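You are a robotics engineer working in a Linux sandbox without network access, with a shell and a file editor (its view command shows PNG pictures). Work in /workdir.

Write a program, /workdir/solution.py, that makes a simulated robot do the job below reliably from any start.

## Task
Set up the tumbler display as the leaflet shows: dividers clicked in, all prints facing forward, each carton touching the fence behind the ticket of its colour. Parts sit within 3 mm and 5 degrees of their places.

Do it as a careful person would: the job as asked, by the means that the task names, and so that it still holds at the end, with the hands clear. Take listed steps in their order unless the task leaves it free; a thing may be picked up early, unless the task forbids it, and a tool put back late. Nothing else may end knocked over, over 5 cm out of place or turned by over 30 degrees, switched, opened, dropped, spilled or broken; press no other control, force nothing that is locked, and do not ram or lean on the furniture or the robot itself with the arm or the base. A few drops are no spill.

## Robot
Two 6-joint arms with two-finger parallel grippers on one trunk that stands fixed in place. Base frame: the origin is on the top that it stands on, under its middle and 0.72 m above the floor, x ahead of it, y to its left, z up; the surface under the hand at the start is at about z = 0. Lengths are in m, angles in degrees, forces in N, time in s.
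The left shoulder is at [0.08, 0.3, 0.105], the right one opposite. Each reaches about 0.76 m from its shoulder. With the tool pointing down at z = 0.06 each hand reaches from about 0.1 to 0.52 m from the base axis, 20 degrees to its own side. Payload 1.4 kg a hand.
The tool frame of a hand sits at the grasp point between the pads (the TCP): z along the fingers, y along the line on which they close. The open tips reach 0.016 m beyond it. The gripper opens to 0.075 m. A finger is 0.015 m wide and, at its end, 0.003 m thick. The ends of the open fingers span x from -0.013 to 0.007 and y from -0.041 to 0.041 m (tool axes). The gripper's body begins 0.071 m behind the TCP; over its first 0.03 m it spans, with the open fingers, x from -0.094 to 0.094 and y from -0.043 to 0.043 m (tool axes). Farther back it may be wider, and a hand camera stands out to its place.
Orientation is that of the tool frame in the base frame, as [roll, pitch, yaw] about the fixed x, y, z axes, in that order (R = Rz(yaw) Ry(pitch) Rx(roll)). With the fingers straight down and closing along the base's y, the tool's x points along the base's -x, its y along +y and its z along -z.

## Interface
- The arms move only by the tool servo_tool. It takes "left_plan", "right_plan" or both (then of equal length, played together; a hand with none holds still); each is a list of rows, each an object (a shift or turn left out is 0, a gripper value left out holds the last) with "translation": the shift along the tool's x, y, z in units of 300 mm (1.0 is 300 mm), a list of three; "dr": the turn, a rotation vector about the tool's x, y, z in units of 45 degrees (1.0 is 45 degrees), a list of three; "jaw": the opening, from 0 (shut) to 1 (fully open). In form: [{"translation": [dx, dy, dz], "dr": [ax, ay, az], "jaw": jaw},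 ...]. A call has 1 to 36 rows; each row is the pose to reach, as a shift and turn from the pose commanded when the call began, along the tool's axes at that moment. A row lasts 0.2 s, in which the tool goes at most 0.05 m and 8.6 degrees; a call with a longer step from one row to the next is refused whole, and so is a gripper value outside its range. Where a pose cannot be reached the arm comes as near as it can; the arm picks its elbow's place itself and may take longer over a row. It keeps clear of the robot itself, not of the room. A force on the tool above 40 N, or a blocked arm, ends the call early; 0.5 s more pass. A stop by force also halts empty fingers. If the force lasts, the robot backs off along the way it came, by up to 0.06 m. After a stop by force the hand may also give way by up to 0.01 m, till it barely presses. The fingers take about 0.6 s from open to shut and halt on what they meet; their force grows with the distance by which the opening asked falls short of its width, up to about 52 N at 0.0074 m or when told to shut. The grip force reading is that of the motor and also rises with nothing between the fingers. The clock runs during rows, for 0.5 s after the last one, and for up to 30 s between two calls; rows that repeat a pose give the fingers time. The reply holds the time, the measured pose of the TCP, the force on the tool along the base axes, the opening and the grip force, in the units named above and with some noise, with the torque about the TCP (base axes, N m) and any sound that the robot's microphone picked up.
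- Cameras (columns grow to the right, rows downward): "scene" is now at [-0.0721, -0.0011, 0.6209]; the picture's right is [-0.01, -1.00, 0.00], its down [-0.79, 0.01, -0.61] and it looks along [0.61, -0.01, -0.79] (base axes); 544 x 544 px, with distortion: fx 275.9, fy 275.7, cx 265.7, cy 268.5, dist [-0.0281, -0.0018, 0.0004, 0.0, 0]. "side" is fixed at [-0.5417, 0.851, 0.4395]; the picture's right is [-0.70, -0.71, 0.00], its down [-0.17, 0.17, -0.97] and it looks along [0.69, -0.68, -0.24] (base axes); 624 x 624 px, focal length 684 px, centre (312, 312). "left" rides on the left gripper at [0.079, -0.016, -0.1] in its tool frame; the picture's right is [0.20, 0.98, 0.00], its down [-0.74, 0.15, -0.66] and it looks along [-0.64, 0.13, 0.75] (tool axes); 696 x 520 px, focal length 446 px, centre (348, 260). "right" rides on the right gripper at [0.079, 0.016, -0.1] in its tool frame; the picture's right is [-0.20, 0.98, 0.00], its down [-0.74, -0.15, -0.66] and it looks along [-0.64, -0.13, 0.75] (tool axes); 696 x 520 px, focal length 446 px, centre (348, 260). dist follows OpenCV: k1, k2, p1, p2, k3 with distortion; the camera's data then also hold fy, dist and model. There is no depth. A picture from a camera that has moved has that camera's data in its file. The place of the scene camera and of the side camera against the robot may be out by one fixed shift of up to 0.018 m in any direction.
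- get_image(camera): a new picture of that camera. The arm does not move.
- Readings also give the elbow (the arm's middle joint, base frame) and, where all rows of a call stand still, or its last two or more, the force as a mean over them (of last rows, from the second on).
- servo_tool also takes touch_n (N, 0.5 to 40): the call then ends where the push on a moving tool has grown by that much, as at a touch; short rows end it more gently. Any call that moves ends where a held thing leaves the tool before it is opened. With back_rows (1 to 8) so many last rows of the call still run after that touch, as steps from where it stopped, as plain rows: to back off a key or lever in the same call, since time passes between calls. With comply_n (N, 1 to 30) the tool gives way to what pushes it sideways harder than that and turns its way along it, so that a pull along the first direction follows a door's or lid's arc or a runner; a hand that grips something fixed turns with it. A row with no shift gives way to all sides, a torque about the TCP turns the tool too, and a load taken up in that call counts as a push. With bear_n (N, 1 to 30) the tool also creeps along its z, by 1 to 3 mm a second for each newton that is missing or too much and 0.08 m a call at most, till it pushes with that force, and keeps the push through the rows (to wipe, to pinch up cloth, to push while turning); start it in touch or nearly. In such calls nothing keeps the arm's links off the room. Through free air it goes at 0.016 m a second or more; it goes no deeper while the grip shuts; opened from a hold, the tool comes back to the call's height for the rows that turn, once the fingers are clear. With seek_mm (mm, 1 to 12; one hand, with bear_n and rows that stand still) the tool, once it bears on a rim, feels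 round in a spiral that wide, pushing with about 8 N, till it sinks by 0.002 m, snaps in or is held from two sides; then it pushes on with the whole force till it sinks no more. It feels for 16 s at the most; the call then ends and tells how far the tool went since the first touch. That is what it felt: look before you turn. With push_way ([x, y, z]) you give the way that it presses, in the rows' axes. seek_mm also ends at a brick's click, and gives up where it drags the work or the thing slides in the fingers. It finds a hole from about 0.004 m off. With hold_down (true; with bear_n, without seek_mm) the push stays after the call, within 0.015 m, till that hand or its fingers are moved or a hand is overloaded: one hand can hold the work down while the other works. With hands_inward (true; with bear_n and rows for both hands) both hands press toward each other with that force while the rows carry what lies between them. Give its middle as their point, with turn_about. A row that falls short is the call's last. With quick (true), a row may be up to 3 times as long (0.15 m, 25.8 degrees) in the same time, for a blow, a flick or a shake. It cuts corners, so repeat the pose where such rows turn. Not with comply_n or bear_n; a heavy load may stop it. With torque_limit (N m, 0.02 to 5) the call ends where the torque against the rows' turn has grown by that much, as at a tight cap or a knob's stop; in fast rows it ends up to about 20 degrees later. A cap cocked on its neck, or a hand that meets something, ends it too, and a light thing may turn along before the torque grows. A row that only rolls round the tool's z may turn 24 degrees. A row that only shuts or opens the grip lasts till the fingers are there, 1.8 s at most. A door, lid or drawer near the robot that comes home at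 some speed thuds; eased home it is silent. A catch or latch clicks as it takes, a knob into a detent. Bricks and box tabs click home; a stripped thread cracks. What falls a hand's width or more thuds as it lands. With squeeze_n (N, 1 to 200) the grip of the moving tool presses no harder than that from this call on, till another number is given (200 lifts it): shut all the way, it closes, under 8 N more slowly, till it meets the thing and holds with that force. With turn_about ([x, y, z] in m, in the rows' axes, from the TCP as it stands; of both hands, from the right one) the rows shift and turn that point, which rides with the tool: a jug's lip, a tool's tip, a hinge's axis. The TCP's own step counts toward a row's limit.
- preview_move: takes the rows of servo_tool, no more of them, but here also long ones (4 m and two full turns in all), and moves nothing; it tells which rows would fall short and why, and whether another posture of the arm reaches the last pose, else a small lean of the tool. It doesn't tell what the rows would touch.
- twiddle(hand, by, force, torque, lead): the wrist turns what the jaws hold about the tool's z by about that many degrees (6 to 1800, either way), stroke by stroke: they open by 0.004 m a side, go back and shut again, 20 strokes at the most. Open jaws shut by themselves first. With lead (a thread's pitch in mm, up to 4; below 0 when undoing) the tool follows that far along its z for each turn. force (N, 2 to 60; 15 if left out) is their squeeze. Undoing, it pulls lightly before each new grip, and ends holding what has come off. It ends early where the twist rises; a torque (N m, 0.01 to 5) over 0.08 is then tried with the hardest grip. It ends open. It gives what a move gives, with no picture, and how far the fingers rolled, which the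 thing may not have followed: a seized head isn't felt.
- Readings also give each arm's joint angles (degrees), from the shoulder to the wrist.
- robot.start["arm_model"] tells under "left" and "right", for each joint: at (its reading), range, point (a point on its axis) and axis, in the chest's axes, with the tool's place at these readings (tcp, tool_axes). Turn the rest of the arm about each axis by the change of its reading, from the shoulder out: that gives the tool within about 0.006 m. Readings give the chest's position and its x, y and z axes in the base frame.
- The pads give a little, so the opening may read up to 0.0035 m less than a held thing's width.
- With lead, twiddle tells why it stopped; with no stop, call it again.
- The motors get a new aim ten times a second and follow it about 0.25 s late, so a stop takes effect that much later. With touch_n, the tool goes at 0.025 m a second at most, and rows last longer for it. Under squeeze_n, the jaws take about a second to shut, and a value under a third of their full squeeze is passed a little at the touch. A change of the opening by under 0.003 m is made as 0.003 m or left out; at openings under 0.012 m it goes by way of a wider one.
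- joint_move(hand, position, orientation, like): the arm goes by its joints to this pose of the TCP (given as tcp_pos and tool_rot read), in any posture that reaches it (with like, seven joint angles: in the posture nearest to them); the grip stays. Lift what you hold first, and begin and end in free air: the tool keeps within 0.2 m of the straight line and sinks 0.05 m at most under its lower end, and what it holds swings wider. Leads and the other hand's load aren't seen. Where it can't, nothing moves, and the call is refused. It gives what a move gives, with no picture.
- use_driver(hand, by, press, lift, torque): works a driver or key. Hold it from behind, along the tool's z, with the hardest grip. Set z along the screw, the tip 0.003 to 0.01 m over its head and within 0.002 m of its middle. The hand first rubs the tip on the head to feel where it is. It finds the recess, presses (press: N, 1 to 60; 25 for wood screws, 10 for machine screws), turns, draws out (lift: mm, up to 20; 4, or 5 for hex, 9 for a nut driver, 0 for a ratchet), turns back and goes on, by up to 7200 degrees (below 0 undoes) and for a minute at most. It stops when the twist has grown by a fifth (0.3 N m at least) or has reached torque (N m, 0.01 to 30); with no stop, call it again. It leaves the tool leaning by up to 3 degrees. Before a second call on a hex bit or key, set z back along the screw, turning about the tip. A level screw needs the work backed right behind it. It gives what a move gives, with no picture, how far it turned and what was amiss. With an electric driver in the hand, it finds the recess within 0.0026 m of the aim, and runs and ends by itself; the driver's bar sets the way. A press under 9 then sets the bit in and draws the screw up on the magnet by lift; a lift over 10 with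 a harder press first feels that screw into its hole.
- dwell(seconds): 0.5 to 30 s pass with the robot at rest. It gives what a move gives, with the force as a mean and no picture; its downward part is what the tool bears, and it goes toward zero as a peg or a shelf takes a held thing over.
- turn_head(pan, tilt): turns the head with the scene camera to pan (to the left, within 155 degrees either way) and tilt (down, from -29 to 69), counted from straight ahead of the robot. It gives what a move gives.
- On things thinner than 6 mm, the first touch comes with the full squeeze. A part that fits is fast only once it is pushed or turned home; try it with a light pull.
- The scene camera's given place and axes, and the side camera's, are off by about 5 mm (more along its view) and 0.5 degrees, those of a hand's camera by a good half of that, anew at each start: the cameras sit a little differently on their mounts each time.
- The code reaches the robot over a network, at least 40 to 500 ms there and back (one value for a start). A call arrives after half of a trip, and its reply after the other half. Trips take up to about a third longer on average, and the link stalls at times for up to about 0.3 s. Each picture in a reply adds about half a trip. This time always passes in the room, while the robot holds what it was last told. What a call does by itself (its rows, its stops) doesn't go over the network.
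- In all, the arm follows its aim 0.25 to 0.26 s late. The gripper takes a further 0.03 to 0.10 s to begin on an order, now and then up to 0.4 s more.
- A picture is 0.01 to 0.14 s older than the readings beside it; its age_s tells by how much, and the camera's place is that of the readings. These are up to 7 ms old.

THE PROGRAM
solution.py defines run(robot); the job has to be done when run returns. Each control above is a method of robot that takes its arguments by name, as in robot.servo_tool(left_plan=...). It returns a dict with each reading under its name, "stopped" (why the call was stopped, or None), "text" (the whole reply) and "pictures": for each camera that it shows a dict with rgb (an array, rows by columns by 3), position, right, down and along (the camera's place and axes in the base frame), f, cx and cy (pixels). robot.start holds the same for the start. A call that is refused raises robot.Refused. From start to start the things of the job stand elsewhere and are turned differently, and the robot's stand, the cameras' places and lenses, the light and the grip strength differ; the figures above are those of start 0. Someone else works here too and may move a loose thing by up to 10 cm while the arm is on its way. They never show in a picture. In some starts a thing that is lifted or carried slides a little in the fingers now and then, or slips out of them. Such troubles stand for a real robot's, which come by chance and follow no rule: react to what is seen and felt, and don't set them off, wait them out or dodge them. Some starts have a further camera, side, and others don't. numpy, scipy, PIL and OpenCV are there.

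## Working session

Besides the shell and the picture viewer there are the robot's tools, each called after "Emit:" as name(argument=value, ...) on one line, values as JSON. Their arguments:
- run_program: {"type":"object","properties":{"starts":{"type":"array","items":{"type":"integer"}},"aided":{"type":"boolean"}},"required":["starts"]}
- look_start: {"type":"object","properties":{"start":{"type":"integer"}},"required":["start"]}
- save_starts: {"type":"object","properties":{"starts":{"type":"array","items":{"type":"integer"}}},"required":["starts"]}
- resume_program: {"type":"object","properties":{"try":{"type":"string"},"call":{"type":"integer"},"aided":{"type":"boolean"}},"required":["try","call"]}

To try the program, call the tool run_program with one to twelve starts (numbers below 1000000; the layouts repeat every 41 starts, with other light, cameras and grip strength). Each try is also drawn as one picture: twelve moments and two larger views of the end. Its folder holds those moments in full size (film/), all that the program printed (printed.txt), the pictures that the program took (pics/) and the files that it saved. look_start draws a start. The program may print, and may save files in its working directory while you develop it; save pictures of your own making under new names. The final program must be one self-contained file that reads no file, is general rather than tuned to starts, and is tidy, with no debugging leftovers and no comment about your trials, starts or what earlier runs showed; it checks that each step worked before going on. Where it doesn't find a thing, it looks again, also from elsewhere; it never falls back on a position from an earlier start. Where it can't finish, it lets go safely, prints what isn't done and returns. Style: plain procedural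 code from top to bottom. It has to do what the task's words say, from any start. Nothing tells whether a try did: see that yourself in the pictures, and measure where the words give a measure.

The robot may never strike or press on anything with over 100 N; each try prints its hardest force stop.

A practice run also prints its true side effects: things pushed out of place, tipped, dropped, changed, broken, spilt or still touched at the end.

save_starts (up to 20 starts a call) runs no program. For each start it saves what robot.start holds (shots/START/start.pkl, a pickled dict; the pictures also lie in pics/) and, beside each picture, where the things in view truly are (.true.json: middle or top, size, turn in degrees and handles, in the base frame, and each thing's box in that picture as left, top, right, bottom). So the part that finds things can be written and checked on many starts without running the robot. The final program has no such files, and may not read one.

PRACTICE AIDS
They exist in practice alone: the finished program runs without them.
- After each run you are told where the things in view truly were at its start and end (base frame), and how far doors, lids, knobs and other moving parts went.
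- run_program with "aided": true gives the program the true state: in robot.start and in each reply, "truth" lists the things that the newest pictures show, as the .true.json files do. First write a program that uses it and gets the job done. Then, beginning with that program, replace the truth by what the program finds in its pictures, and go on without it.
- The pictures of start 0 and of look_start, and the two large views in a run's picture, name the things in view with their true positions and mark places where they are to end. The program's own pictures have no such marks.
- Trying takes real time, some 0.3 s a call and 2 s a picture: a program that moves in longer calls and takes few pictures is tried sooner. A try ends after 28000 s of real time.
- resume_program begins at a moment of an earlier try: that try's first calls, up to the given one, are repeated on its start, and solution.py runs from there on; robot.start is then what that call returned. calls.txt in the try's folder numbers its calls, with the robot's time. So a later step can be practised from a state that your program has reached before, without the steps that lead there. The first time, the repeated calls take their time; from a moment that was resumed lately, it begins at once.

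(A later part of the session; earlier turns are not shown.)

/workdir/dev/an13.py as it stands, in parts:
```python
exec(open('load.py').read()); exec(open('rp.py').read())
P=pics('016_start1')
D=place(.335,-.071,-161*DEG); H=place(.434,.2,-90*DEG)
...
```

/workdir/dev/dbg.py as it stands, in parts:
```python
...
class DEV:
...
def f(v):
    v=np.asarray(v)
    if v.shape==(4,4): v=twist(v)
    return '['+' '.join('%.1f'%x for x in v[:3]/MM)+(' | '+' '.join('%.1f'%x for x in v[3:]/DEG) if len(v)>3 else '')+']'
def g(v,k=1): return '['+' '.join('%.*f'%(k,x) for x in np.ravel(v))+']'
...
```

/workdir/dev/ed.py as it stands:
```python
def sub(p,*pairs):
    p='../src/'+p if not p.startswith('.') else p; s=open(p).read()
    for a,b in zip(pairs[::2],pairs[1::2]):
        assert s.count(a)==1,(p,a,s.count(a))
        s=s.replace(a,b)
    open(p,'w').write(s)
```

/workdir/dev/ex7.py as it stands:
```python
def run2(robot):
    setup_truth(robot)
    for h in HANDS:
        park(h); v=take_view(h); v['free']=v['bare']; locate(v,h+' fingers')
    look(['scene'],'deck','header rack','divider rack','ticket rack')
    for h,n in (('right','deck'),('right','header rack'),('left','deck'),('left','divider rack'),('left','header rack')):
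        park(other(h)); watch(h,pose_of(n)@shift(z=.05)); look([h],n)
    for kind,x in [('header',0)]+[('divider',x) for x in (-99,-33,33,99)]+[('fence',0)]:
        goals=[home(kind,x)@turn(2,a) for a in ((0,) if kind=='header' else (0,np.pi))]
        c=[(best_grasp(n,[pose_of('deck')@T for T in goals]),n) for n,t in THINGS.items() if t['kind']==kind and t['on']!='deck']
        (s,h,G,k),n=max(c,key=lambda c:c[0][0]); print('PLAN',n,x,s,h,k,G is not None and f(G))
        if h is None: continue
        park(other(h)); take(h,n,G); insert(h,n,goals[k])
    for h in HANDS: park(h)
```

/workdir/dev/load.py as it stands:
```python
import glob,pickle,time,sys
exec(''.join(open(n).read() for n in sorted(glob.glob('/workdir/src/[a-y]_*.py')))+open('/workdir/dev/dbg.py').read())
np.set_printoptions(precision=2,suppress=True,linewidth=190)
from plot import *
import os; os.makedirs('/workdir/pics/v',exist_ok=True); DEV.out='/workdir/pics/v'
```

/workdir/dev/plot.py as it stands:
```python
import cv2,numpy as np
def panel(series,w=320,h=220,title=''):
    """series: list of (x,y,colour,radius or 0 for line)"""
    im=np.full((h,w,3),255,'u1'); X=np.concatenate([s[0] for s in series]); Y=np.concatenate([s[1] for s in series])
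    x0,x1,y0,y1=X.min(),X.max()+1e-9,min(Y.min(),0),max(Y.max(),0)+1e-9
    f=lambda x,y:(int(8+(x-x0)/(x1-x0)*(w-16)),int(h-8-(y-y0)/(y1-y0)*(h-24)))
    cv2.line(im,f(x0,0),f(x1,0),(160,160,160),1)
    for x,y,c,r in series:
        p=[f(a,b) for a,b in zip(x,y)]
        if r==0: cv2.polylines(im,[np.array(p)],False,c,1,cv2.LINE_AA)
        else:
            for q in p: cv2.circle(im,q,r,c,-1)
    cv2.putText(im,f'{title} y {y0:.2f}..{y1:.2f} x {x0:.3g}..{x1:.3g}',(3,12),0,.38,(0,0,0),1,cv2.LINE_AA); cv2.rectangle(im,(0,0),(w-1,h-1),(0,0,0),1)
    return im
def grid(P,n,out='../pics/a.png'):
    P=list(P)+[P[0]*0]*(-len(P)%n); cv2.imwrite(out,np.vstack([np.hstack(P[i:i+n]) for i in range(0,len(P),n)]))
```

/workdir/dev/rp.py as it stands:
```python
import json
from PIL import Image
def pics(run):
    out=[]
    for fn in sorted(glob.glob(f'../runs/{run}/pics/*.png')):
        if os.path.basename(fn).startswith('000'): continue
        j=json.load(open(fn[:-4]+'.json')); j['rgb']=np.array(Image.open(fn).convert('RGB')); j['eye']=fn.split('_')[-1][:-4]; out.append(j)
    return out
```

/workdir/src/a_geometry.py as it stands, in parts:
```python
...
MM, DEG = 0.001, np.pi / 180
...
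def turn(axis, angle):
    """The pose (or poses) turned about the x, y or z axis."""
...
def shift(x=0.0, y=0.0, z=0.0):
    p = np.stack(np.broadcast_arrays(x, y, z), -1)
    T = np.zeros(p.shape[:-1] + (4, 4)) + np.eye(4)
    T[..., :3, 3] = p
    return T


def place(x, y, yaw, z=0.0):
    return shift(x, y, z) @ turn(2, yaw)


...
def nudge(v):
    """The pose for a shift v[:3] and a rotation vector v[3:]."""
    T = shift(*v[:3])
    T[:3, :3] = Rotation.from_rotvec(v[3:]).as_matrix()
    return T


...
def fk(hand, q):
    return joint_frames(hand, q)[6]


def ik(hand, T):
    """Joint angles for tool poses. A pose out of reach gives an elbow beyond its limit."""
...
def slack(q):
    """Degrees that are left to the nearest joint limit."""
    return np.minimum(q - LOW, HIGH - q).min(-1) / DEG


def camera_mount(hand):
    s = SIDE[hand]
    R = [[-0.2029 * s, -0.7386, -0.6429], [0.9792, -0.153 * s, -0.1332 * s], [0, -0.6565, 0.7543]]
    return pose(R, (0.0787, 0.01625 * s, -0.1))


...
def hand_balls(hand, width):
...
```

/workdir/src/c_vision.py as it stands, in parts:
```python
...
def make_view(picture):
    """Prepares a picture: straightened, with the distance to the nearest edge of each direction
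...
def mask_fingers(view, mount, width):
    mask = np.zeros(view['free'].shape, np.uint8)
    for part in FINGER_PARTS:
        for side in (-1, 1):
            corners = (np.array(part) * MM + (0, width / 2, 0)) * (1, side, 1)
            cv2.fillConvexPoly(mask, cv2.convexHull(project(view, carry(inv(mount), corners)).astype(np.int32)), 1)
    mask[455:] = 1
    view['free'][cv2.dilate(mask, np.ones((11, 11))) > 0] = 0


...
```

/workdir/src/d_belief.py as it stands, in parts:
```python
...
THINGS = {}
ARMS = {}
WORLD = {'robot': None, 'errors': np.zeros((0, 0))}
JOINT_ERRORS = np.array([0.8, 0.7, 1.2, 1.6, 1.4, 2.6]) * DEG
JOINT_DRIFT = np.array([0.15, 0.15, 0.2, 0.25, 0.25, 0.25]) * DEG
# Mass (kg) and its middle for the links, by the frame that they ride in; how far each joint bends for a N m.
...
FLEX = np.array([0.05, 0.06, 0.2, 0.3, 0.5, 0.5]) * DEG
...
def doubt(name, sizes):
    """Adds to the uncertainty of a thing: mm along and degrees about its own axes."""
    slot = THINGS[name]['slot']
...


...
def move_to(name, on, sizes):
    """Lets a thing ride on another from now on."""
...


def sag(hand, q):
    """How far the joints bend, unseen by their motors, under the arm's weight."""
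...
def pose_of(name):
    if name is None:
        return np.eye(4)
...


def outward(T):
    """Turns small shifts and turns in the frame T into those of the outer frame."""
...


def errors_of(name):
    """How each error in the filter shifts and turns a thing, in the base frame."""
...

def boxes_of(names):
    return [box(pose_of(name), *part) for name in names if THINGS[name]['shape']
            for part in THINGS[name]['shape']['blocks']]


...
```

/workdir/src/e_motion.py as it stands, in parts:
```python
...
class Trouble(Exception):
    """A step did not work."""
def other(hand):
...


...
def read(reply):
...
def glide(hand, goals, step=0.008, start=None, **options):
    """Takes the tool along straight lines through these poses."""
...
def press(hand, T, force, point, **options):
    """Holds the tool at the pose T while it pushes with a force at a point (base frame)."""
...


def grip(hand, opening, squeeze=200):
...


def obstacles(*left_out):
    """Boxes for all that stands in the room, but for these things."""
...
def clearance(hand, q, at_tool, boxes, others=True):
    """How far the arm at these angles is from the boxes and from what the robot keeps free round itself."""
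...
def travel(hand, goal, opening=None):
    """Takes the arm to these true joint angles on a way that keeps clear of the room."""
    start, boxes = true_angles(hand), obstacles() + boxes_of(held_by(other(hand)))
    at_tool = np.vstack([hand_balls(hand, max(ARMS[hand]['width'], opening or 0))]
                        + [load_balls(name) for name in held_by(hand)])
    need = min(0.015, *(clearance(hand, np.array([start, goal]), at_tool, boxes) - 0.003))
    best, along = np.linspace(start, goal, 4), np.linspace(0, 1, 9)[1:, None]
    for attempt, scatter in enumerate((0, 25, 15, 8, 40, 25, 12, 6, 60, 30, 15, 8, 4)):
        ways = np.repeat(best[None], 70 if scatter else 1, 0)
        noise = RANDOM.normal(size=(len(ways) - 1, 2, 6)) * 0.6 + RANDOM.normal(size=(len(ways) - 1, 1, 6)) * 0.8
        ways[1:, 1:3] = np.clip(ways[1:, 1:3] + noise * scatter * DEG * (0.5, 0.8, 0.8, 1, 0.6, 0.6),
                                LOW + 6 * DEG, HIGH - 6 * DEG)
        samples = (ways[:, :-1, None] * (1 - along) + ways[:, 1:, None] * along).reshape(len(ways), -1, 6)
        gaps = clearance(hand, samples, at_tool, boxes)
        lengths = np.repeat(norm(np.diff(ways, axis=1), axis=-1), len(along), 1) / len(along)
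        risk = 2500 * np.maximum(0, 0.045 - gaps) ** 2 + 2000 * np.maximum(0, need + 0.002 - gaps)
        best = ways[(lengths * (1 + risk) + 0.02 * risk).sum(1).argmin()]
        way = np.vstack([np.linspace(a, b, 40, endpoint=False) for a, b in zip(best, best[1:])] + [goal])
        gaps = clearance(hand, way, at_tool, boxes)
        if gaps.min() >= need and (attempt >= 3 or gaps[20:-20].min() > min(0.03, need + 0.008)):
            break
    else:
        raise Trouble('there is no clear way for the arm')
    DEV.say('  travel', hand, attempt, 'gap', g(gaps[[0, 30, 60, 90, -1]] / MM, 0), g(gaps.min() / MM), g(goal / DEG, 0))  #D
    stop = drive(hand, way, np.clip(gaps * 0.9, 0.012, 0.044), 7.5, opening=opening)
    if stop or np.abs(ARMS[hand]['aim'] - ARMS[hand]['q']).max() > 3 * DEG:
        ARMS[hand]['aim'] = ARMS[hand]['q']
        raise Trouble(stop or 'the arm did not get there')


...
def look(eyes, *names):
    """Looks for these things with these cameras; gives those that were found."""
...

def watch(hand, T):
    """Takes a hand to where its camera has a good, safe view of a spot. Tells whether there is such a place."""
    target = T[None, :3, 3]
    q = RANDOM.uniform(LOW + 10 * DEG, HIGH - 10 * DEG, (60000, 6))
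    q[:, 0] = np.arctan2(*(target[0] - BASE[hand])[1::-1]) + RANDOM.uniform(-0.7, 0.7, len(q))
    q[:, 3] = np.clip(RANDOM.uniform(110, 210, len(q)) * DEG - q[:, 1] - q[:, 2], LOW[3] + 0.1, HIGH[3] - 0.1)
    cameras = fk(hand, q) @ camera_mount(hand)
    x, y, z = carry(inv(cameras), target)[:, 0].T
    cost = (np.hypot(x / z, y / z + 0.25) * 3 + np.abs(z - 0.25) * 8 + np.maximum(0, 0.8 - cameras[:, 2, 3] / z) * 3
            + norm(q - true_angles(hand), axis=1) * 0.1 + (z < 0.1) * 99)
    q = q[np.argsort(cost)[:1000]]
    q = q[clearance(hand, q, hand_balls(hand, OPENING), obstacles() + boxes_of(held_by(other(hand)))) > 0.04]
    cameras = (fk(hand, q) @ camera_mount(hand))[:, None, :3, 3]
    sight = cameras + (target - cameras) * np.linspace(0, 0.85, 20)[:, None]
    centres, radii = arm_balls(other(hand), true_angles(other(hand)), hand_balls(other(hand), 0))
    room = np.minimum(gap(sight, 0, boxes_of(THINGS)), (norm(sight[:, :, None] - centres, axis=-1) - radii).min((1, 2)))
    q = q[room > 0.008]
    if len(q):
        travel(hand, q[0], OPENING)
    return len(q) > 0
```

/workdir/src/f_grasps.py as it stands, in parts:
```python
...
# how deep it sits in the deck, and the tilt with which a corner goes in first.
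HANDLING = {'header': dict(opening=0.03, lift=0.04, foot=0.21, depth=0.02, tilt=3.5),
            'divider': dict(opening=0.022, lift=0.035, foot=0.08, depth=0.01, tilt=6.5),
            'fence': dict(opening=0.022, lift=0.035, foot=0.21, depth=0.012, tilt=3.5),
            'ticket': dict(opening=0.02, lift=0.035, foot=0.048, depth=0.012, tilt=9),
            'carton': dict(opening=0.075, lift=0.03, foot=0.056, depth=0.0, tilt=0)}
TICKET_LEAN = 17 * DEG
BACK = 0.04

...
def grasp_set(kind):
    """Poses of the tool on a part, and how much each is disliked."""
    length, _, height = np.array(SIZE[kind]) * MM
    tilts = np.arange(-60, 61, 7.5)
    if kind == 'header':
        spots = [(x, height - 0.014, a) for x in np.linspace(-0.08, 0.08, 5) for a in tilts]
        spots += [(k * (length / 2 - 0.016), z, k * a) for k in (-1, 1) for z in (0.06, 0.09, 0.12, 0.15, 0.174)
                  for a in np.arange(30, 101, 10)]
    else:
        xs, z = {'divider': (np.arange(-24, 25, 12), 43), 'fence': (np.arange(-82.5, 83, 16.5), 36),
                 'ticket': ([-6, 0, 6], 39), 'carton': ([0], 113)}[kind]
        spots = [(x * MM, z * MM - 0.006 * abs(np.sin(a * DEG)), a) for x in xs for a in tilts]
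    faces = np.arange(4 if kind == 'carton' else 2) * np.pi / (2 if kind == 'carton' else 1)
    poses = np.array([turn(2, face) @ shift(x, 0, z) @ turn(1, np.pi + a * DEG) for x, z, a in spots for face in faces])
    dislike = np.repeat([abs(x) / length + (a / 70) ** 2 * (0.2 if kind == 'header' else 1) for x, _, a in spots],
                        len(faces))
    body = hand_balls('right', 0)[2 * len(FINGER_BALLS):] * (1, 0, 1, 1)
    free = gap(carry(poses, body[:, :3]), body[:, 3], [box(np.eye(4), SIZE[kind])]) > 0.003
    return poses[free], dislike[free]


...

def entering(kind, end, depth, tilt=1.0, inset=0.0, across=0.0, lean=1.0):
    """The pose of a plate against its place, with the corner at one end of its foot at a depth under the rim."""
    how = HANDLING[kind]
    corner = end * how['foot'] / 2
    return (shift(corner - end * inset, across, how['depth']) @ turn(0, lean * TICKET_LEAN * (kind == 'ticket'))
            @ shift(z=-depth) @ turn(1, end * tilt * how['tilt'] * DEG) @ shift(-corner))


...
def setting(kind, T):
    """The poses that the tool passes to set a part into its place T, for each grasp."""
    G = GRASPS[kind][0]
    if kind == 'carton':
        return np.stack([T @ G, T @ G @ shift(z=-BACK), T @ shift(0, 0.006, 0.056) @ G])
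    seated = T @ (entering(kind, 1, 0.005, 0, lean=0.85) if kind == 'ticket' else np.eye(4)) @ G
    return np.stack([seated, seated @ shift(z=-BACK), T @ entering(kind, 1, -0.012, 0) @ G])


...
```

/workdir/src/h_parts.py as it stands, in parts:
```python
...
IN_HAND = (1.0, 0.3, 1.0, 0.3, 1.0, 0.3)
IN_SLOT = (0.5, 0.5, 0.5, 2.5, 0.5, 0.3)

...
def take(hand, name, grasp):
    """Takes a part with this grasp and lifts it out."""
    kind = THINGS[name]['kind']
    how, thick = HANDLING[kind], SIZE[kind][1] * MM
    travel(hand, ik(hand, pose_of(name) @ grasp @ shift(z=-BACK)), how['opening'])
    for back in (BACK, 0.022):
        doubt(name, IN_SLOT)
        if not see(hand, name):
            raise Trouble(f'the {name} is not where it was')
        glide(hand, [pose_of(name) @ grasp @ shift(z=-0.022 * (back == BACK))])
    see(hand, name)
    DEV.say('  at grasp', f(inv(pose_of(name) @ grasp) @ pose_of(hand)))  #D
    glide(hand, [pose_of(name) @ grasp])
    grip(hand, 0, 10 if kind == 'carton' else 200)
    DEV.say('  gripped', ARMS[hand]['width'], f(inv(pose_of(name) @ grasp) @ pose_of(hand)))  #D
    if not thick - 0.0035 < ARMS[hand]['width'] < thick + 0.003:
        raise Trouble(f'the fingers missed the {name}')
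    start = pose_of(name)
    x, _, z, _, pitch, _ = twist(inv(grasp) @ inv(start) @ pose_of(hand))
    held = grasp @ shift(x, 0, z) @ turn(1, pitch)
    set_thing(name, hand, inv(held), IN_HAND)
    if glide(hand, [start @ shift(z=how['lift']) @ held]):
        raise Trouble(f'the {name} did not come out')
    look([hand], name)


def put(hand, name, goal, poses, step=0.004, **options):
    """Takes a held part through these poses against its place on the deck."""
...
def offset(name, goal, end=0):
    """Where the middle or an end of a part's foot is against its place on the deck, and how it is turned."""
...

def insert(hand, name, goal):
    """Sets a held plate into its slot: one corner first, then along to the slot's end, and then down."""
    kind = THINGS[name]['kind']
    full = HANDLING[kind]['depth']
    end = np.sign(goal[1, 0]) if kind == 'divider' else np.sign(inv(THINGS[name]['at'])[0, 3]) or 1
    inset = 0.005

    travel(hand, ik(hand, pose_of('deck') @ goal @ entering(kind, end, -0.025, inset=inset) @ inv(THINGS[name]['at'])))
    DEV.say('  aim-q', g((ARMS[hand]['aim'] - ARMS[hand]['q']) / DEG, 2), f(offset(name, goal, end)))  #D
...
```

Emit:
run_program(starts=[1,13], aided=true)

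```text
start 1: the program ran to its end; ended at 137 s after 109 calls; force stops 0; side effects: lane board is still touched; picture: runs/018_start1/film.png
truly, at the start (base frame, m): display deck middle [0.335, -0.071, 0.019], turned -161.0 degrees; front fence middle [0.388, 0.2, 0.023], turned -90.0 degrees; header board middle [0.434, 0.2, 0.1], turned -90.0 degrees; little tumbler carton middle [0.461, -0.337, 0.063], turned 72.0 degrees; yellow price ticket middle [0.22, -0.38, 0.024], turned -90.0 degrees; little tumbler carton middle [0.437, -0.45, 0.063], turned -19.0 degrees; pink price ticket middle [0.22, -0.442, 0.024], turned -90.0 degrees; little tumbler carton middle [0.34, -0.303, 0.063], turned 85.0 degrees; blue price ticket middle [0.22, -0.318, 0.024], turned -90.0 degrees; lane divider middle [0.26, 0.23, 0.034], turned -90.0 degrees; lane divider middle [0.26, 0.19, 0.034], turned -90.0 degrees; lane divider middle [0.26, 0.15, 0.034], turned -90.0 degrees; lane divider middle [0.26, 0.11, 0.034], turned -90.0 degrees; leaflet middle [0.634, -0.163, 0.133], turned -87.0 degrees; tumbler shipping case middle [0.65, 0.41, 0.068], turned -87.0 degrees
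truly, at the end (base frame, m): display deck middle [0.335, -0.071, 0.019], turned -161.0 degrees; front fence middle [0.388, 0.2, 0.023], turned -90.0 degrees; header board middle [0.486, 0.108, 0.384], turned -121.0 degrees; little tumbler carton middle [0.461, -0.337, 0.063], turned 72.0 degrees; yellow price ticket middle [0.22, -0.38, 0.024], turned -90.0 degrees; little tumbler carton middle [0.437, -0.45, 0.063], turned -19.0 degrees; pink price ticket middle [0.22, -0.442, 0.024], turned -90.0 degrees; little tumbler carton middle [0.34, -0.303, 0.063], turned 85.0 degrees; blue price ticket middle [0.22, -0.318, 0.024], turned -90.0 degrees; lane divider middle [0.26, 0.23, 0.034], turned -90.0 degrees; lane divider middle [0.26, 0.19, 0.034], turned -90.0 degrees; lane divider middle [0.26, 0.15, 0.034], turned -90.0 degrees; lane divider middle [0.26, 0.11, 0.034], turned -90.0 degrees
 travel right 0 gap [103 109 90 79 75] [74.9] [53 -22 140 -11 -16 -77]
  travel right 2 gap [71 58 69 66 87] [58.0] [41 -17 142 -46 -27 -97]
  travel right 0 gap [82 46 78 102 80] [45.6] [52 -61 152 4 -15 -43]
  travel right 0 gap [80 76 74 81 81] [73.3] [43 -61 153 -9 -10 12]
  travel right 0 gap [80 91 98 102 105] [79.9] [44 -46 154 -37 -15 7]
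  travel right 0 gap [105 103 102 100 98] [97.8] [24 -53 158 -26 -39 2]
  travel right 0 gap [97 98 93 85 74] [74.5] [9 -56 140 -19 -49 -22]
  travel right 0 gap [74 91 106 111 115] [73.9] [7 -34 117 -10 -68 23]
  travel right 0 gap [115 119 121 124 90] [89.7] [2 -12 99 2 -62 19]
  travel right 0 gap [90 90 104 126 126] [88.2] [24 -7 112 -19 -33 48]
  travel right 0 gap [127 125 109 87 72] [72.5] [34 13 108 -44 -66 34]
  travel right 0 gap [74 72 70 76 84] [69.8] [34 10 114 -49 -57 12]
  travel right 0 gap [86 87 89 107 123] [85.7] [23 -20 134 -57 -54 23]
  travel right 0 gap [123 122 121 104 91] [90.7] [26 -27 165 -77 -47 48]
  travel right 0 gap [91 107 111 111 91] [90.7] [24 -18 151 -57 -29 76]
  travel right 0 gap [89 87 86 85 84] [84.0] [32 -6 148 -69 -14 52]
  travel right 0 gap [80 96 95 100 80] [80.1] [38 -52 165 -50 22 52]
  travel right 0 gap [81 87 82 76 73] [72.9] [27 -30 162 -65 46 79]
  travel right 0 gap [68 90 98 95 71] [67.8] [-7 -65 156 -14 -7 107]
  travel right 1 gap [72 57 71 80 72] [25.6] [8 -41 147 27 -58 99]
  travel right 0 gap [70 88 95 111 99] [69.6] [9 -23 130 5 -65 91]
  travel right 0 gap [97 109 113 95 78] [77.8] [13 -17 125 28 -67 57]
  travel right 0 gap [78 94 105 95 86] [78.0] [10 -3 111 44 -63 55]
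  travel right 0 gap [85 90 95 98 102] [84.6] [-4 -25 117 64 -58 48]
  travel right 0 gap [102 95 96 101 86] [85.8] [5 -13 93 70 -33 57]
  travel right 0 gap [87 92 88 82 74] [73.7] [8 -17 99 74 -32 75]
  travel right 0 gap [73 74 78 84 86] [73.3] [4 -30 114 53 -29 103]
  travel right 0 gap [86 90 81 100 117] [81.1] [23 -31 96 50 -27 33]
  travel right 0 gap [117 115 112 108 105] [105.1] [45 -38 105 36 -9 -2]
  travel right 0 gap [104 115 118 103 82] [82.2] [43 -21 112 15 -17 16]
  travel right 0 gap [79 100 123 124 108] [79.4] [51 -16 92 23 -5 -25]
  travel right 0 gap [108 114 120 102 89] [89.2] [33 8 70 31 -16 27]
  travel right 2 gap [86 127 126 104 79] [79.4] [52 -20 76 74 33 -8]
  travel right 0 gap [81 73 72 76 83] [71.8] [66 -41 125 27 39 20]
  travel right 1 gap [84 63 79 96 81] [49.4] [66 -30 125 -11 47 -79]
  travel right 0 gap [82 77 83 83 83] [76.7] [66 3 96 -14 37 -75]
45

start 13: the program ran to its end; ended at 136 s after 109 calls; force stops 0; side effects: lane board is still touched; picture: runs/018_start13/film.png
truly, at the start (base frame, m): display deck middle [0.366, 0.006, 0.019], turned -171.0 degrees; front fence middle [0.438, 0.3, 0.023], turned -90.0 degrees; header board middle [0.484, 0.3, 0.1], turned -90.0 degrees; little tumbler carton middle [0.472, -0.275, 0.063], turned 95.0 degrees; yellow price ticket middle [0.27, -0.28, 0.024], turned -90.0 degrees; little tumbler carton middle [0.489, -0.378, 0.063], turned -1.0 degrees; pink price ticket middle [0.27, -0.342, 0.024], turned -90.0 degrees; little tumbler carton middle [0.379, -0.227, 0.063], turned 121.0 degrees; blue price ticket middle [0.27, -0.218, 0.024], turned -90.0 degrees; lane divider middle [0.31, 0.33, 0.034], turned -90.0 degrees; lane divider middle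 [0.31, 0.29, 0.034], turned -90.0 degrees; lane divider middle [0.31, 0.25, 0.034], turned -90.0 degrees; lane divider middle [0.31, 0.21, 0.034], turned -90.0 degrees; leaflet middle [0.666, -0.053, 0.133], turned -102.0 degrees
truly, at the end (base frame, m): display deck middle [0.366, 0.006, 0.019], turned -171.0 degrees; front fence middle [0.438, 0.3, 0.023], turned -90.0 degrees; header board middle [0.377, -0.103, 0.372], turned -111.0 degrees; little tumbler carton middle [0.472, -0.275, 0.063], turned 95.0 degrees; yellow price ticket middle [0.27, -0.28, 0.024], turned -90.0 degrees; little tumbler carton middle [0.489, -0.378, 0.063], turned -1.0 degrees; pink price ticket middle [0.27, -0.342, 0.024], turned -90.0 degrees; little tumbler carton middle [0.379, -0.227, 0.063], turned 121.0 degrees; blue price ticket middle [0.27, -0.218, 0.024], turned -90.0 degrees; lane divider middle [0.31, 0.33, 0.034], turned -90.0 degrees; lane divider middle [0.31, 0.29, 0.034], turned -90.0 degrees; lane divider middle [0.31, 0.25, 0.034], turned -90.0 degrees; lane divider middle [0.31, 0.21, 0.034], turned -90.0 degrees
] [72.0] [54 -31 105 36 7 -51]
  travel right 0 gap [104 98 92 87 83] [82.6] [60 -32 100 40 24 -46]
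  travel right 0 gap [82 84 84 87 79] [79.0] [70 -30 83 72 37 -65]
  travel right 0 gap [81 70 64 74 73] [63.2] [33 -25 88 51 23 -97]
  travel right 1 gap [72 43 50 52 110] [28.0] [41 -5 88 19 -8 6]
  travel right 0 gap [109 126 126 110 88] [87.6] [65 -16 89 25 4 11]
  travel right 0 gap [87 89 85 85 82] [81.8] [65 5 71 53 26 19]
  travel right 0 gap [81 90 86 96 116] [80.6] [43 -3 77 45 -4 42]
  travel right 0 gap [114 113 122 122 115] [112.6] [18 -27 101 56 -31 38]
  travel right 0 gap [114 111 108 106 104] [103.6] [10 -18 81 76 -38 43]
  travel right 0 gap [105 124 125 125 125] [104.5] [-2 -12 71 61 -55 37]
  travel right 0 gap [125 125 125 125 125] [125.0] [10 -14 111 38 -62 34]
  travel right 0 gap [125 124 123 122 121] [120.8] [-5 -24 102 34 -61 72]
  travel right 0 gap [121 121 121 122 122] [120.8] [13 -22 111 -12 -51 40]
  travel right 0 gap [122 120 118 116 113] [113.1] [23 -37 134 -6 -59 -5]
  travel right 0 gap [113 106 105 116 84] [84.3] [18 -31 126 -13 -52 -53]
  travel right 0 gap [82 106 107 101 88] [81.8] [39 -57 154 -12 -30 -61]
  travel right 0 gap [89 94 63 65 102] [62.2] [26 -50 152 -34 7 -71]
  travel right 0 gap [100 43 30 62 107] [29.5] [54 -45 154 -32 4 -30]
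  travel right 0 gap [107 111 116 109 96] [95.8] [63 -15 143 -38 -3 -65]
  travel right 0 gap [97 104 62 73 85] [59.4] [27 -42 165 -75 2 -0]
  travel right 0 gap [84 90 96 103 109] [84.3] [34 -42 159 -65 -24 9]
  travel right 0 gap [109 111 112 113 86] [86.2] [20 -35 143 -32 -7 53]
  travel right 0 gap [79 80 86 95 104] [79.1] [16 -47 156 -33 13 86]
  travel right 0 gap [104 94 89 85 92] [84.6] [40 -41 141 -12 12 83]
  travel right 0 gap [87 106 107 106 101] [86.8] [43 -47 127 7 19 63]
  travel right 0 gap [102 111 117 116 95] [95.4] [40 -14 101 7 13 59]
  travel right 0 gap [87 102 114 120 118] [87.2] [53 -30 112 16 39 90]
  travel right 0 gap [118 116 113 98 83] [83.4] [58 -39 112 27 35 99]
  travel right 0 gap [83 78 81 91 109] [78.2] [64 -42 152 -30 35 13]
  travel right 0 gap [108 93 93 96 103] [90.4] [62 13 117 -56 27 31]
  travel right 0 gap [100 97 92 87 77] [77.2] [37 26 110 -71 -42 18]
  travel right 0 gap [74 87 101 110 100] [74.3] [25 3 118 -51 -61 72]
  travel right 0 gap [101 114 122 114 103] [100.8] [13 -49 153 -35 -52 53]
  travel right 0 gap [103 99 91 84 76] [76.3] [-6 -62 162 -33 -50 28]
  travel right 0 gap [77 92 100 111 117] [76.8] [-9 -31 140 -68 -67 18]
45
```

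```bash
cd /workdir/dev; cat > an14.py <<'E'
exec(open('load.py').read())
from scipy.optimize import least_squares
h='right'
def torque(q):
    return sag(h,q)/FLEX
for run in sys.argv[1:]:
    L=pickle.load(open(f'../runs/{run}/cal.pkl','rb'))
    q=np.array([l[0] for l in L]); c=np.array([l[2]['centre'] for l in L]); tilt=np.array([l[2]['tilt'] for l in L]); at=L[0][3]@shift(z=.095)
    lead=np.array([l[4] for l in L]); tq=torque(q)
    models={
     'const':(0,lambda p:0),
     'const+flex0':(0,lambda p:tq*FLEX),
     'flex':(5,lambda p:tq*np.r_[0,p]*DEG),
     'scale':(6,lambda p:(q-q.mean(0))*p*DEG),
     'backlash':(5,lambda p:np.tanh(tq/.1)*np.r_[0,p]*DEG),
     'lead':(6,lambda p:lead*p*DEG),
     'flex+scale':(11,lambda p:tq*np.r_[0,p[:5]]*DEG+(q-q.mean(0))*p[5:]*DEG),
     'flex+back':(10,lambda p:tq*np.r_[0,p[:5]]*DEG+np.tanh(tq/.1)*np.r_[0,p[5:]]*DEG),
     'sin':(12,lambda p:(np.sin(q)*p[:6]+np.cos(q)*p[6:])*DEG)}
    for k,(n,fn) in models.items():
        def res(p):
            T=fk(h,q+p[:6]*DEG+fn(p[12:]))@at@nudge(p[6:12]*np.repeat([MM,DEG],3))
            return np.r_[((T[:,:3,3]-c)/MM).ravel(),(np.degrees(np.arccos(T[:,2,2]))-tilt)*1.5,p[:12]*.1,p[12:]*.05]
        r=least_squares(res,np.zeros(12+n),loss='soft_l1',f_scale=2); e=r.fun[:3*len(q)]
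        print(run,k,'rms %.1f max %.1f tilt %.1f'%(e.std(),abs(e).max(),r.fun[3*len(q):4*len(q)].std()/1.5),g(r.x[:6]),g(r.x[6:12]),g(r.x[12:],2))
E
python3 an14.py 018_start1 018_start13
```

```text
018_start1 const rms 1.6 max 4.2 tilt 0.4 [-0.4 1.0 -0.0 1.9 0.1 0.3] [0.2 -0.5 0.3 0.4 0.3 -0.0] []
018_start1 const+flex0 rms 1.6 max 4.1 tilt 0.4 [-0.5 0.7 -1.0 1.6 0.1 0.2] [-0.4 -0.4 -0.2 0.4 0.3 0.0] []
018_start1 flex rms 1.4 max 3.8 tilt 0.4 [-0.5 1.1 -1.2 1.6 -0.0 0.1] [-0.1 -0.3 -0.1 0.2 0.4 -0.0] [-0.03 0.17 0.65 1.96 0.00]
018_start1 scale rms 1.4 max 3.5 tilt 0.5 [-0.3 1.0 -0.1 2.1 0.3 0.4] [0.2 -0.6 1.1 0.4 0.4 0.0] [-0.60 -0.24 -0.09 -0.34 -0.39 0.38]
018_start1 backlash rms 1.5 max 3.7 tilt 0.4 [-0.5 1.1 -0.0 0.4 0.0 0.2] [0.1 -0.4 0.2 0.4 0.4 0.0] [-0.06 -0.22 1.83 0.31 0.00]
018_start1 lead rms 1.4 max 3.6 tilt 0.4 [-0.5 0.9 0.1 1.8 0.1 0.2] [-0.2 -0.4 0.1 0.4 0.3 -0.0] [-0.17 0.03 0.06 -0.04 -0.06 -0.00]
018_start1 flex+scale rms 1.2 max 4.1 tilt 0.5 [-0.3 1.5 -1.1 1.5 0.1 0.3] [0.8 -0.4 1.5 0.3 0.5 0.0] [-0.06 0.10 0.79 2.23 0.00 -0.82 0.10 0.03 -0.04 -0.18 0.31]
018_start1 flex+back rms 1.4 max 3.6 tilt 0.4 [-0.5 1.1 -0.3 0.4 -0.0 0.1] [-0.1 -0.3 -0.1 0.2 0.4 0.0] [-0.04 0.20 0.62 2.21 -0.00 0.05 -1.08 1.28 -0.06 0.00]
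018_start1 sin rms 1.4 max 3.8 tilt 0.5 [-0.1 0.7 -0.4 1.9 0.2 0.3] [0.2 -0.5 1.0 0.4 0.4 0.0] [-0.61 -0.27 0.21 -0.31 -0.40 0.48 0.10 0.26 -0.12 0.45 -0.07 -0.07]
018_start13 const rms 4.0 max 13.5 tilt 1.3 [2.0 -1.2 1.2 -4.2 1.4 -1.2] [6.5 -0.3 7.4 1.7 1.8 0.0] []
018_start13 const+flex0 rms 3.8 max 11.8 tilt 1.2 [1.9 -1.6 0.3 -4.5 1.2 -1.2] [5.6 -0.3 7.4 1.7 1.7 -0.0] []
018_start13 flex rms 3.1 max 11.8 tilt 1.2 [1.7 -2.5 3.0 -4.5 0.5 -1.9] [3.5 0.6 7.5 1.2 1.7 0.0] [0.19 -0.30 0.73 3.07 0.00]
018_start13 scale rms 2.9 max 9.2 tilt 1.3 [1.5 -2.0 1.7 -4.2 0.5 -1.9] [3.0 0.5 6.8 1.3 1.4 0.0] [0.93 1.66 0.23 0.47 0.27 -0.16]
018_start13 backlash rms 3.7 max 10.9 tilt 1.2 [1.9 -1.9 0.2 -0.7 1.0 -1.4] [5.0 -0.1 7.0 1.6 1.9 -0.0] [0.54 0.77 -2.89 0.71 0.00]
018_start13 lead rms 4.0 max 12.5 tilt 1.3 [2.0 -1.3 1.2 -4.2 1.5 -1.2] [6.3 -0.3 7.1 1.7 1.7 -0.0] [0.16 0.02 -0.01 0.10 0.01 -0.01]
018_start13 flex+scale rms 2.8 max 9.6 tilt 1.2 [1.6 -2.0 1.1 -4.6 0.4 -2.0] [2.4 0.7 6.7 1.1 1.6 0.0] [0.03 0.01 0.97 3.89 -0.00 1.05 1.53 0.44 0.75 0.70 -0.11]
018_start13 flex+back rms 3.0 max 11.8 tilt 1.2 [1.7 -2.6 0.5 -0.9 0.6 -1.8] [3.4 0.4 7.4 1.3 1.7 -0.0] [0.19 -0.24 0.68 0.04 0.00 0.08 2.09 -3.48 0.78 0.00]
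018_start13 sin rms 2.9 max 10.5 tilt 1.2 [-0.3 -2.3 1.5 -4.3 -1.4 -1.7] [2.3 0.3 6.8 1.4 1.4 -0.0] [1.83 1.91 0.15 0.56 -0.56 -0.19 1.12 0.83 -0.47 0.16 2.42 0.08]
```

```bash
cd /workdir/dev; cat > an15.py <<'E'
exec(open('load.py').read()); exec(open('rp.py').read())
from scipy.optimize import least_squares
P=pics('016_start1'); D=place(.335,-.071,-161*DEG)
L=pickle.load(open('../runs/018_start1/cal.pkl','rb')); at=L[0][3]; print(f(inv(at)))
for n in (11,12,14,16):
    q=ik('right',make_view(P[n-1])['T']@inv(camera_mount('right')))
    for b in (np.zeros(6),np.array([-.4,1,0,1.9,.1,.3])*DEG): print(n,f(inv(D)@fk('right',q+b)@at@shift(z=.095)),f((fk('right',q+b)@at@shift(z=.095))[:3,3]))
h='right'
for run in ('018_start1','018_start13'):
    L=pickle.load(open(f'../runs/{run}/cal.pkl','rb'))
    q=np.array([l[0] for l in L]); c=np.array([l[2]['centre'] for l in L]); at=L[0][3]@shift(z=.095)
    def res(p):
        T=fk(h,q+p[:6]*DEG)@at@nudge(p[6:12]*np.repeat([MM,DEG],3))
        return np.r_[(np.einsum('nji,nj->ni',T[:,:3,:3],c-T[:,:3,3])/MM).ravel(),p[:12]*.1]
    r=least_squares(res,np.zeros(12),loss='soft_l1',f_scale=2); e=r.fun[:3*len(q)].reshape(-1,3)
    for k in range(3): print(g(e[:,k],0))
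im=[cv2.resize(P[n-1]['rgb'][0:330,230:480,::-1],None,fx=1.5,fy=1.5) for n in (11,12,14,18)]
cv2.imwrite('../pics/a.png',np.hstack(im))
E
python3 an15.py
```

```text
[81.4 -0.0 175.5 | 155.7 0.0 -90.3]
11 [-181.0 -234.3 113.4 | -0.6 2.1 71.5] [429.8 209.4 113.4]
11 [-175.7 -227.8 96.9 | -1.5 -1.1 70.8] [427.0 201.6 96.9]
12 [-184.0 -237.9 161.2 | -0.8 3.6 71.9] [431.5 213.8 161.2]
12 [-179.8 -231.7 144.5 | -1.8 0.4 71.2] [429.5 206.6 144.5]
14 [-11.9 57.1 183.8 | -2.5 5.5 0.9] [364.8 -121.1 183.8]
14 [-7.0 62.1 169.5 | -1.5 2.9 0.3] [361.8 -127.4 169.5]
16 [-11.4 57.0 165.6 | -2.6 5.6 0.9] [364.4 -121.2 165.6]
16 [-6.2 62.2 151.2 | -1.6 3.0 0.2] [361.1 -127.8 151.2]
[-1 -0 -1 -1 -1 0 0 1 1 2 -1 3 0 2 0 -1 -0 -2 -0 2 -1 0 1 -0 -1 -1 -1 2 -2 -1 -1 -1 -1 -1 0 0 2 2 1 2 1 -0 -1 -1 0]
[-1 -3 1 -2 2 2 2 1 -1 0 0 0 3 1 -0 -3 -3 -4 -1 1 -1 -3 3 0 -1 1 0 -1 -2 -0 2 -0 0 -2 -0 -0 -0 1 1 0 -2 1 1 0 1]
[1 -1 1 0 -1 3 1 0 0 -2 0 -4 -1 -1 -1 3 -1 -0 -1 1 0 -1 0 -2 -2 -2 -4 -5 4 2 4 1 1 2 2 -2 -1 -1 -0 0 1 2 -1 2 1]
[1 -3 -2 0 -1 1 -2 2 -2 1 3 5 1 -3 -9 -8 -6 -3 -3 0 -4 1 -1 -4 -0 -1 2 -2 -6 -0 -5 2 6 3 4 3 3 3 3 -2 4 -1 0 7 7]
[3 2 -2 -1 1 -2 -0 -3 -2 -1 -1 -2 -3 6 -2 -1 4 -0 2 -0 1 -2 -1 -2 4 4 10 3 2 4 -2 -0 -3 -0 1 4 1 -0 1 7 2 -1 -7 -6 -2]
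[-7 -6 -1 -5 -8 -5 -0 1 -1 -2 -2 0 -1 2 3 -0 2 1 -0 1 1 0 5 8 9 9 1 7 3 14 10 7 5 -3 -2 -0 -1 -4 0 -4 -7 -10 -6 -0 -0]
```

View /workdir/pics/a.png

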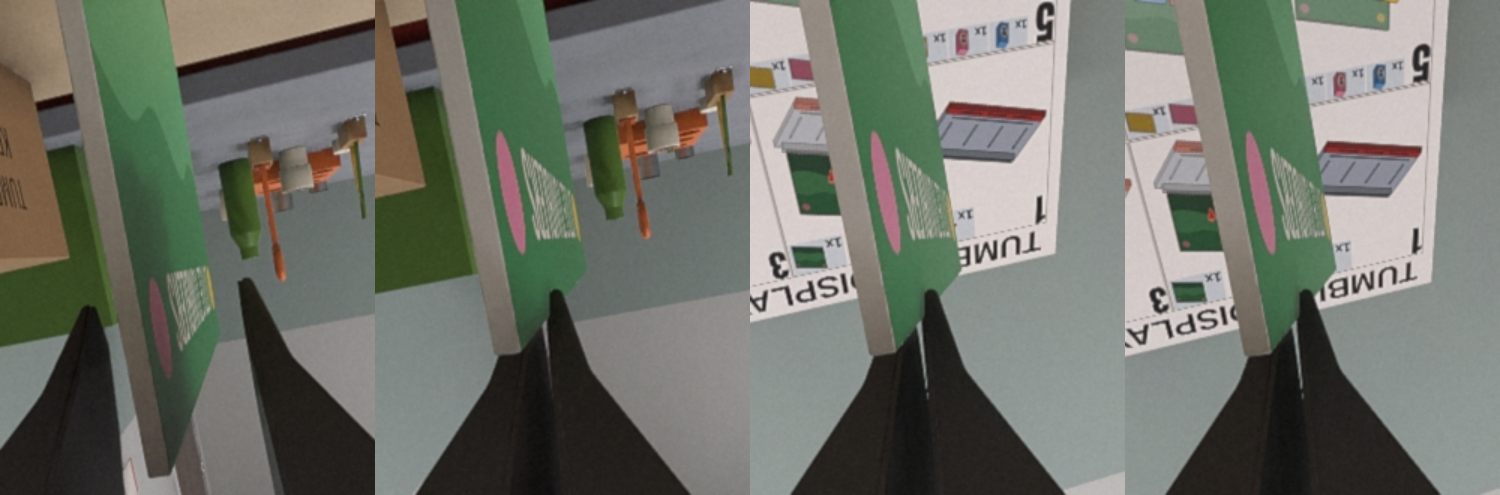

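```bash
cd /workdir/dev; cat > an16.py <<'E'
exec(open('load.py').read())
from scipy.optimize import least_squares
h='right'
L=pickle.load(open(f'../runs/018_start13/cal.pkl','rb'))
q=np.array([l[0] for l in L]); c=np.array([l[2]['centre'] for l in L]); at=L[0][3]@shift(z=.095); tilt=np.array([l[2]['tilt'] for l in L]); tq=sag(h,q)/FLEX
out=[]
for k in range(1,45):
    def res(p):
        S=np.where((np.arange(45)>=k)[:,None,None],nudge(np.array([p[12]*MM,0,p[13]*MM,0,p[14]*DEG,0])),np.eye(4))
        T=fk(h,q+p[:6]*DEG+tq*FLEX)@at@nudge(p[6:12]*np.repeat([MM,DEG],3))@S
        return np.r_[(np.einsum('nji,nj->ni',T[:,:3,:3],c-T[:,:3,3])/MM).ravel(),(np.degrees(np.arccos(T[:,2,2]))-tilt)*1.5,p[:12]*.1,p[12:]*.02]
    r=least_squares(res,np.zeros(15)); out.append((r.fun[:135].std(),k,r.x,r.fun))
out.sort(key=lambda o:o[0])
for o in out[:3]: print(o[0],o[1],g(o[2]))
e=out[0][3][:135].reshape(-1,3)
for k in range(3): print(g(e[:,k],0))
print(g(out[0][3][135:180]/1.5,0))
E
python3 an16.py
```

```text
3.285565047828635 13 [1.9 -1.5 0.4 -5.1 0.4 0.5 9.7 1.8 2.8 2.4 0.6 -31.0 -6.3 6.4 2.0]
3.369198339308846 32 [1.9 -1.6 -0.2 -3.9 1.4 -1.1 2.4 -0.2 7.8 1.7 2.7 -1.6 7.4 -2.4 -3.8]
3.3820107884191235 33 [1.9 -1.7 -0.1 -4.0 1.4 -1.2 2.7 -0.4 7.9 1.6 2.6 1.5 7.1 -3.2 -3.8]
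[-2 -4 -3 -0 -0 3 -2 3 -0 0 2 3 2 -4 -4 -2 -5 -2 -3 0 -2 2 -2 -4 -3 -3 -1 -4 -3 -6 -5 -1 5 4 3 2 3 5 3 -1 4 4 6 8 6]
[4 3 -2 1 3 -2 -4 -5 -3 1 3 0 -4 3 -6 -1 1 -0 2 1 -2 -2 -3 -4 0 -1 7 -1 -2 -0 -5 -2 -3 0 4 4 2 2 3 5 5 -2 -4 -0 4]
[1 -3 -1 -2 -4 -3 3 2 0 1 1 3 1 -0 -4 -5 -2 -3 -3 -1 -2 1 4 3 3 2 -2 1 -4 7 2 7 7 -0 0 2 2 -1 -0 -4 -4 -7 -4 3 2]
[0 -0 -1 0 -0 -0 0 0 -1 -1 -0 -1 1 -0 -1 2 0 1 1 -1 -0 -1 -2 -2 0 0 -0 -1 0 -2 -1 -1 -0 0 0 -0 0 1 1 2 3 -0 0 3 3]
```

```bash
cd /workdir/dev; python3 - <<'E'
from ed import sub
sub('c_vision.py',"np.ones((11, 11))","np.ones((9, 9))")
sub('f_grasps.py',
"""        spots = [(x, height - 0.014, a) for x in np.linspace(-0.08, 0.08, 5) for a in tilts]
        spots += [(k * (length / 2 - 0.016), z, k * a) for k in (-1, 1) for z in (0.06, 0.09, 0.12, 0.15, 0.174)
""","""        spots = [(x, height - 0.03, a) for x in np.linspace(-0.075, 0.075, 5) for a in tilts]
        spots += [(k * (length / 2 - 0.025), z, k * a) for k in (-1, 1) for z in (0.07, 0.1, 0.13, 0.16)
""",
'''def entering(kind, end, depth, tilt=1.0, inset=0.0, across=0.0, lean=1.0):
    """The pose of a plate against its place, with the corner at one end of its foot at a depth under the rim."""
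    how = HANDLING[kind]
    corner = end * how['foot'] / 2
    return (shift(corner - end * inset, across, how['depth']) @ turn(0, lean * TICKET_LEAN * (kind == 'ticket'))
            @ shift(z=-depth) @ turn(1, end * tilt * how['tilt'] * DEG) @ shift(-corner))
''','''def entering(kind, end, side, depth, inset=0.0, across=0.0, tilt=1.0, lean=1.0):
    """The pose of a plate against its place. It tilts to one end and leans to one side, so that one corner
    of its foot is the lowest: that one is at a depth under the rim, inset from the end and across to that side."""
    how = HANDLING[kind]
    corner = end * how['foot'] / 2
    return (shift(corner - end * inset, side * across, how['depth'] - depth) @ turn(0, -side * lean * how['lean'] * DEG)
            @ turn(1, end * tilt * how['tilt'] * DEG) @ shift(-corner))
''',
"depth=0.02, tilt=3.5)","depth=0.02, tilt=3.5, lean=5)","depth=0.01, tilt=6.5)","depth=0.01, tilt=6, lean=5)","depth=0.012, tilt=3.5)","depth=0.012, tilt=2.5, lean=6)",
"depth=0.012, tilt=9)","depth=0.012, tilt=9, lean=17)","tilt=0)}","tilt=0, lean=0)}","TICKET_LEAN = 17 * DEG\n","",
"entering(kind, 1, 0.005, 0, lean=0.85)","entering(kind, 1, -1, 0.005, tilt=0, lean=0.85)","T @ entering(kind, 1, -0.012, 0) @ G","T @ entering(kind, 1, -1, -0.02, tilt=0, lean=kind == 'ticket') @ G")
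sub('d_belief.py','''def boxes_of(''','''def doubt_between(name, on, T):
    """The covariance of a thing's pose against another, as shifts and turns in the frame T."""
    A = outward(inv(T)) @ (errors_of(name) - errors_of(on))
    return A @ WORLD['errors'] @ A.T


def boxes_of(''',
"JOINT_DRIFT = np.array([0.15, 0.15, 0.2, 0.25, 0.25, 0.25])","JOINT_DRIFT = np.array([0.2, 0.2, 0.25, 0.35, 0.35, 0.35])")
s=open('../src/h_parts.py').read()
s=s[:s.index('def insert')]+'''def tool_for(name, goal, T):
    return pose_of('deck') @ goal @ T @ inv(THINGS[name]['at'])


def measure(eyes, name, goal, end=0):
    """Looks at a held part over the deck, and gives its offset."""
    doubt(name, IN_HAND)
    found = look(eyes, 'deck', name)
    if name not in found:
        doubt(name, SLID)
        found |= look(eyes, 'deck', name)
    for thing in ('deck', name):
        if thing not in found:
            raise Trouble(f'the {thing} is not where it was')
    DEV.say('  offset', f(offset(name, goal, end)), 'sd', f(np.sqrt(np.diag(doubt_between(name, 'deck', pose_of(name))))), ARMS[THINGS[name]['on']]['force'])  #D
    DEV.check(name)  #D
    return offset(name, goal, end)


def insert(hand, name, goal):
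    """Sets a held plate into its slot: one corner goes in first and finds the slot's side and end."""
    kind = THINGS[name]['kind']
    full = HANDLING[kind]['depth']
    at_tool, boxes = hand_balls(hand, 0.004), obstacles()
    ways = [(end, side) for end in (-1, 1) for side in (-1, 1) if kind != 'ticket' or side < 0]
    q = ik(hand, np.array([[tool_for(name, goal, entering(kind, *way, depth)) for way in ways] for depth in (-0.02, 0.005)]))
    room = np.minimum(clearance(hand, q, at_tool, boxes) / MM, slack(q)).min(0)
    end, side = ways[(np.minimum(room, 12) + [np.sign(inv(THINGS[name]['at'])[0, 3]) * e for e, _ in ways]).argmax()]
    DEV.say('  ways', g(room), end, side)  #D
    travel(hand, ik(hand, tool_for(name, goal, entering(kind, end, side, -0.03, 0.005, -0.003))))
    eyes = [hand] + ['scene'] * (kind == 'header')
    if watch(other(hand), pose_of('deck') @ goal @ shift(z=full + 0.03), 0.36 if kind == 'header' else 0.27):
        eyes = [other(hand)] + eyes
    doubt(name, SLID)
    measure(eyes, name, goal, end)
    for reach in (0.003, 0.005, 0.007, None):
        if reach is None:
            raise Trouble(f'the {name} does not find its slot')
        put(hand, name, goal, [entering(kind, end, side, -0.007, 0.005, -reach)])
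        measure(eyes, name, goal, end)
        put(hand, name, goal, [entering(kind, end, side, *spot) for spot in (
            (-0.004, 0.005, -reach), (0.005, 0.005, -reach), (0.006, 0.005, reach), (0.007, 0.005, 0.001), (0.007, -0.003, 0))], 0.002)
        if measure(eyes, name, goal, end)[2] < full - 0.003:
            break
    put(hand, name, goal, [entering(kind, end, side, 0.007, -0.003), entering(kind, end, side, 0.007, -0.003, lean=0),
                           entering(kind, end, side, 0.009, -0.003, tilt=0, lean=0), shift(z=-0.004)], 0.002, angle=0.8)
    measure(eyes, name, goal)
    ARMS[hand]['heard'] = ''
    for force in (6, 12, 18, 24, 30) if kind == 'divider' else (6,):
        T = pose_of('deck') @ goal
        press(hand, T @ shift(z=-0.002) @ inv(THINGS[name]['at']), -force * T[:3, 2], T[:3, 3])
        DEV.say('  press', force, f(offset(name, goal)), ARMS[hand]['force'], [x for x in ARMS[hand]['heard'].splitlines() if 'click' in x or 'ound' in x])  #D
        if 'click' in ARMS[hand]['heard']:
            break
    glide(hand, [pose_of(hand)])
    measure(eyes, name, goal)
    grip(hand, 0.014)
    move_to(name, 'deck', (1, 0.5, 3, 2.5, 1, 0.3))
    glide(hand, [pose_of(hand) @ shift(z=-BACK)], opening=None)
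    look(eyes, 'deck', name)
    DEV.say('  placed', f(offset(name, goal)))  #D
    DEV.check(name)  #D
'''
s=s.replace("IN_SLOT =","SLID = (5, 0.3, 9, 0.5, 5, 0.5)\nIN_SLOT =").replace("    look([hand], name)\n","    doubt(name, SLID)\n    look([hand], name)\n")
open('../src/h_parts.py','w').write(s)
sub('e_motion.py',"def watch(hand, T):","def watch(hand, T, distance=0.27):","np.abs(z - 0.25) * 8","np.abs(z - distance) * 8",
"""    DEV.say('  travel', hand,""","""    DEV.say('    travel', hand,""")
E
cat > pr.sh <<'E'
#!/bin/bash
# pr.sh [run dir prefix] : prints without the detail lines
cd /workdir/runs; for d in ${@:-$(ls -d $(ls | tail -1 | cut -d_ -f1)_*)}; do echo "== $d"; grep -v '^    ' $d/printed.txt | cut -c1-190; done
E
chmod +x pr.sh; cat >> dbg.py <<'E'
def run(robot):
    import traceback
    try: run2(robot)
    except Exception: traceback.print_exc(file=__import__('sys').stdout); print('CRASH')
    finally:
        pickle.dump(DEV.log,open('log.pkl','wb')); print('\n'*3000+'.')
E
python3 build.py ex7.py
```

```text
(no output)
```

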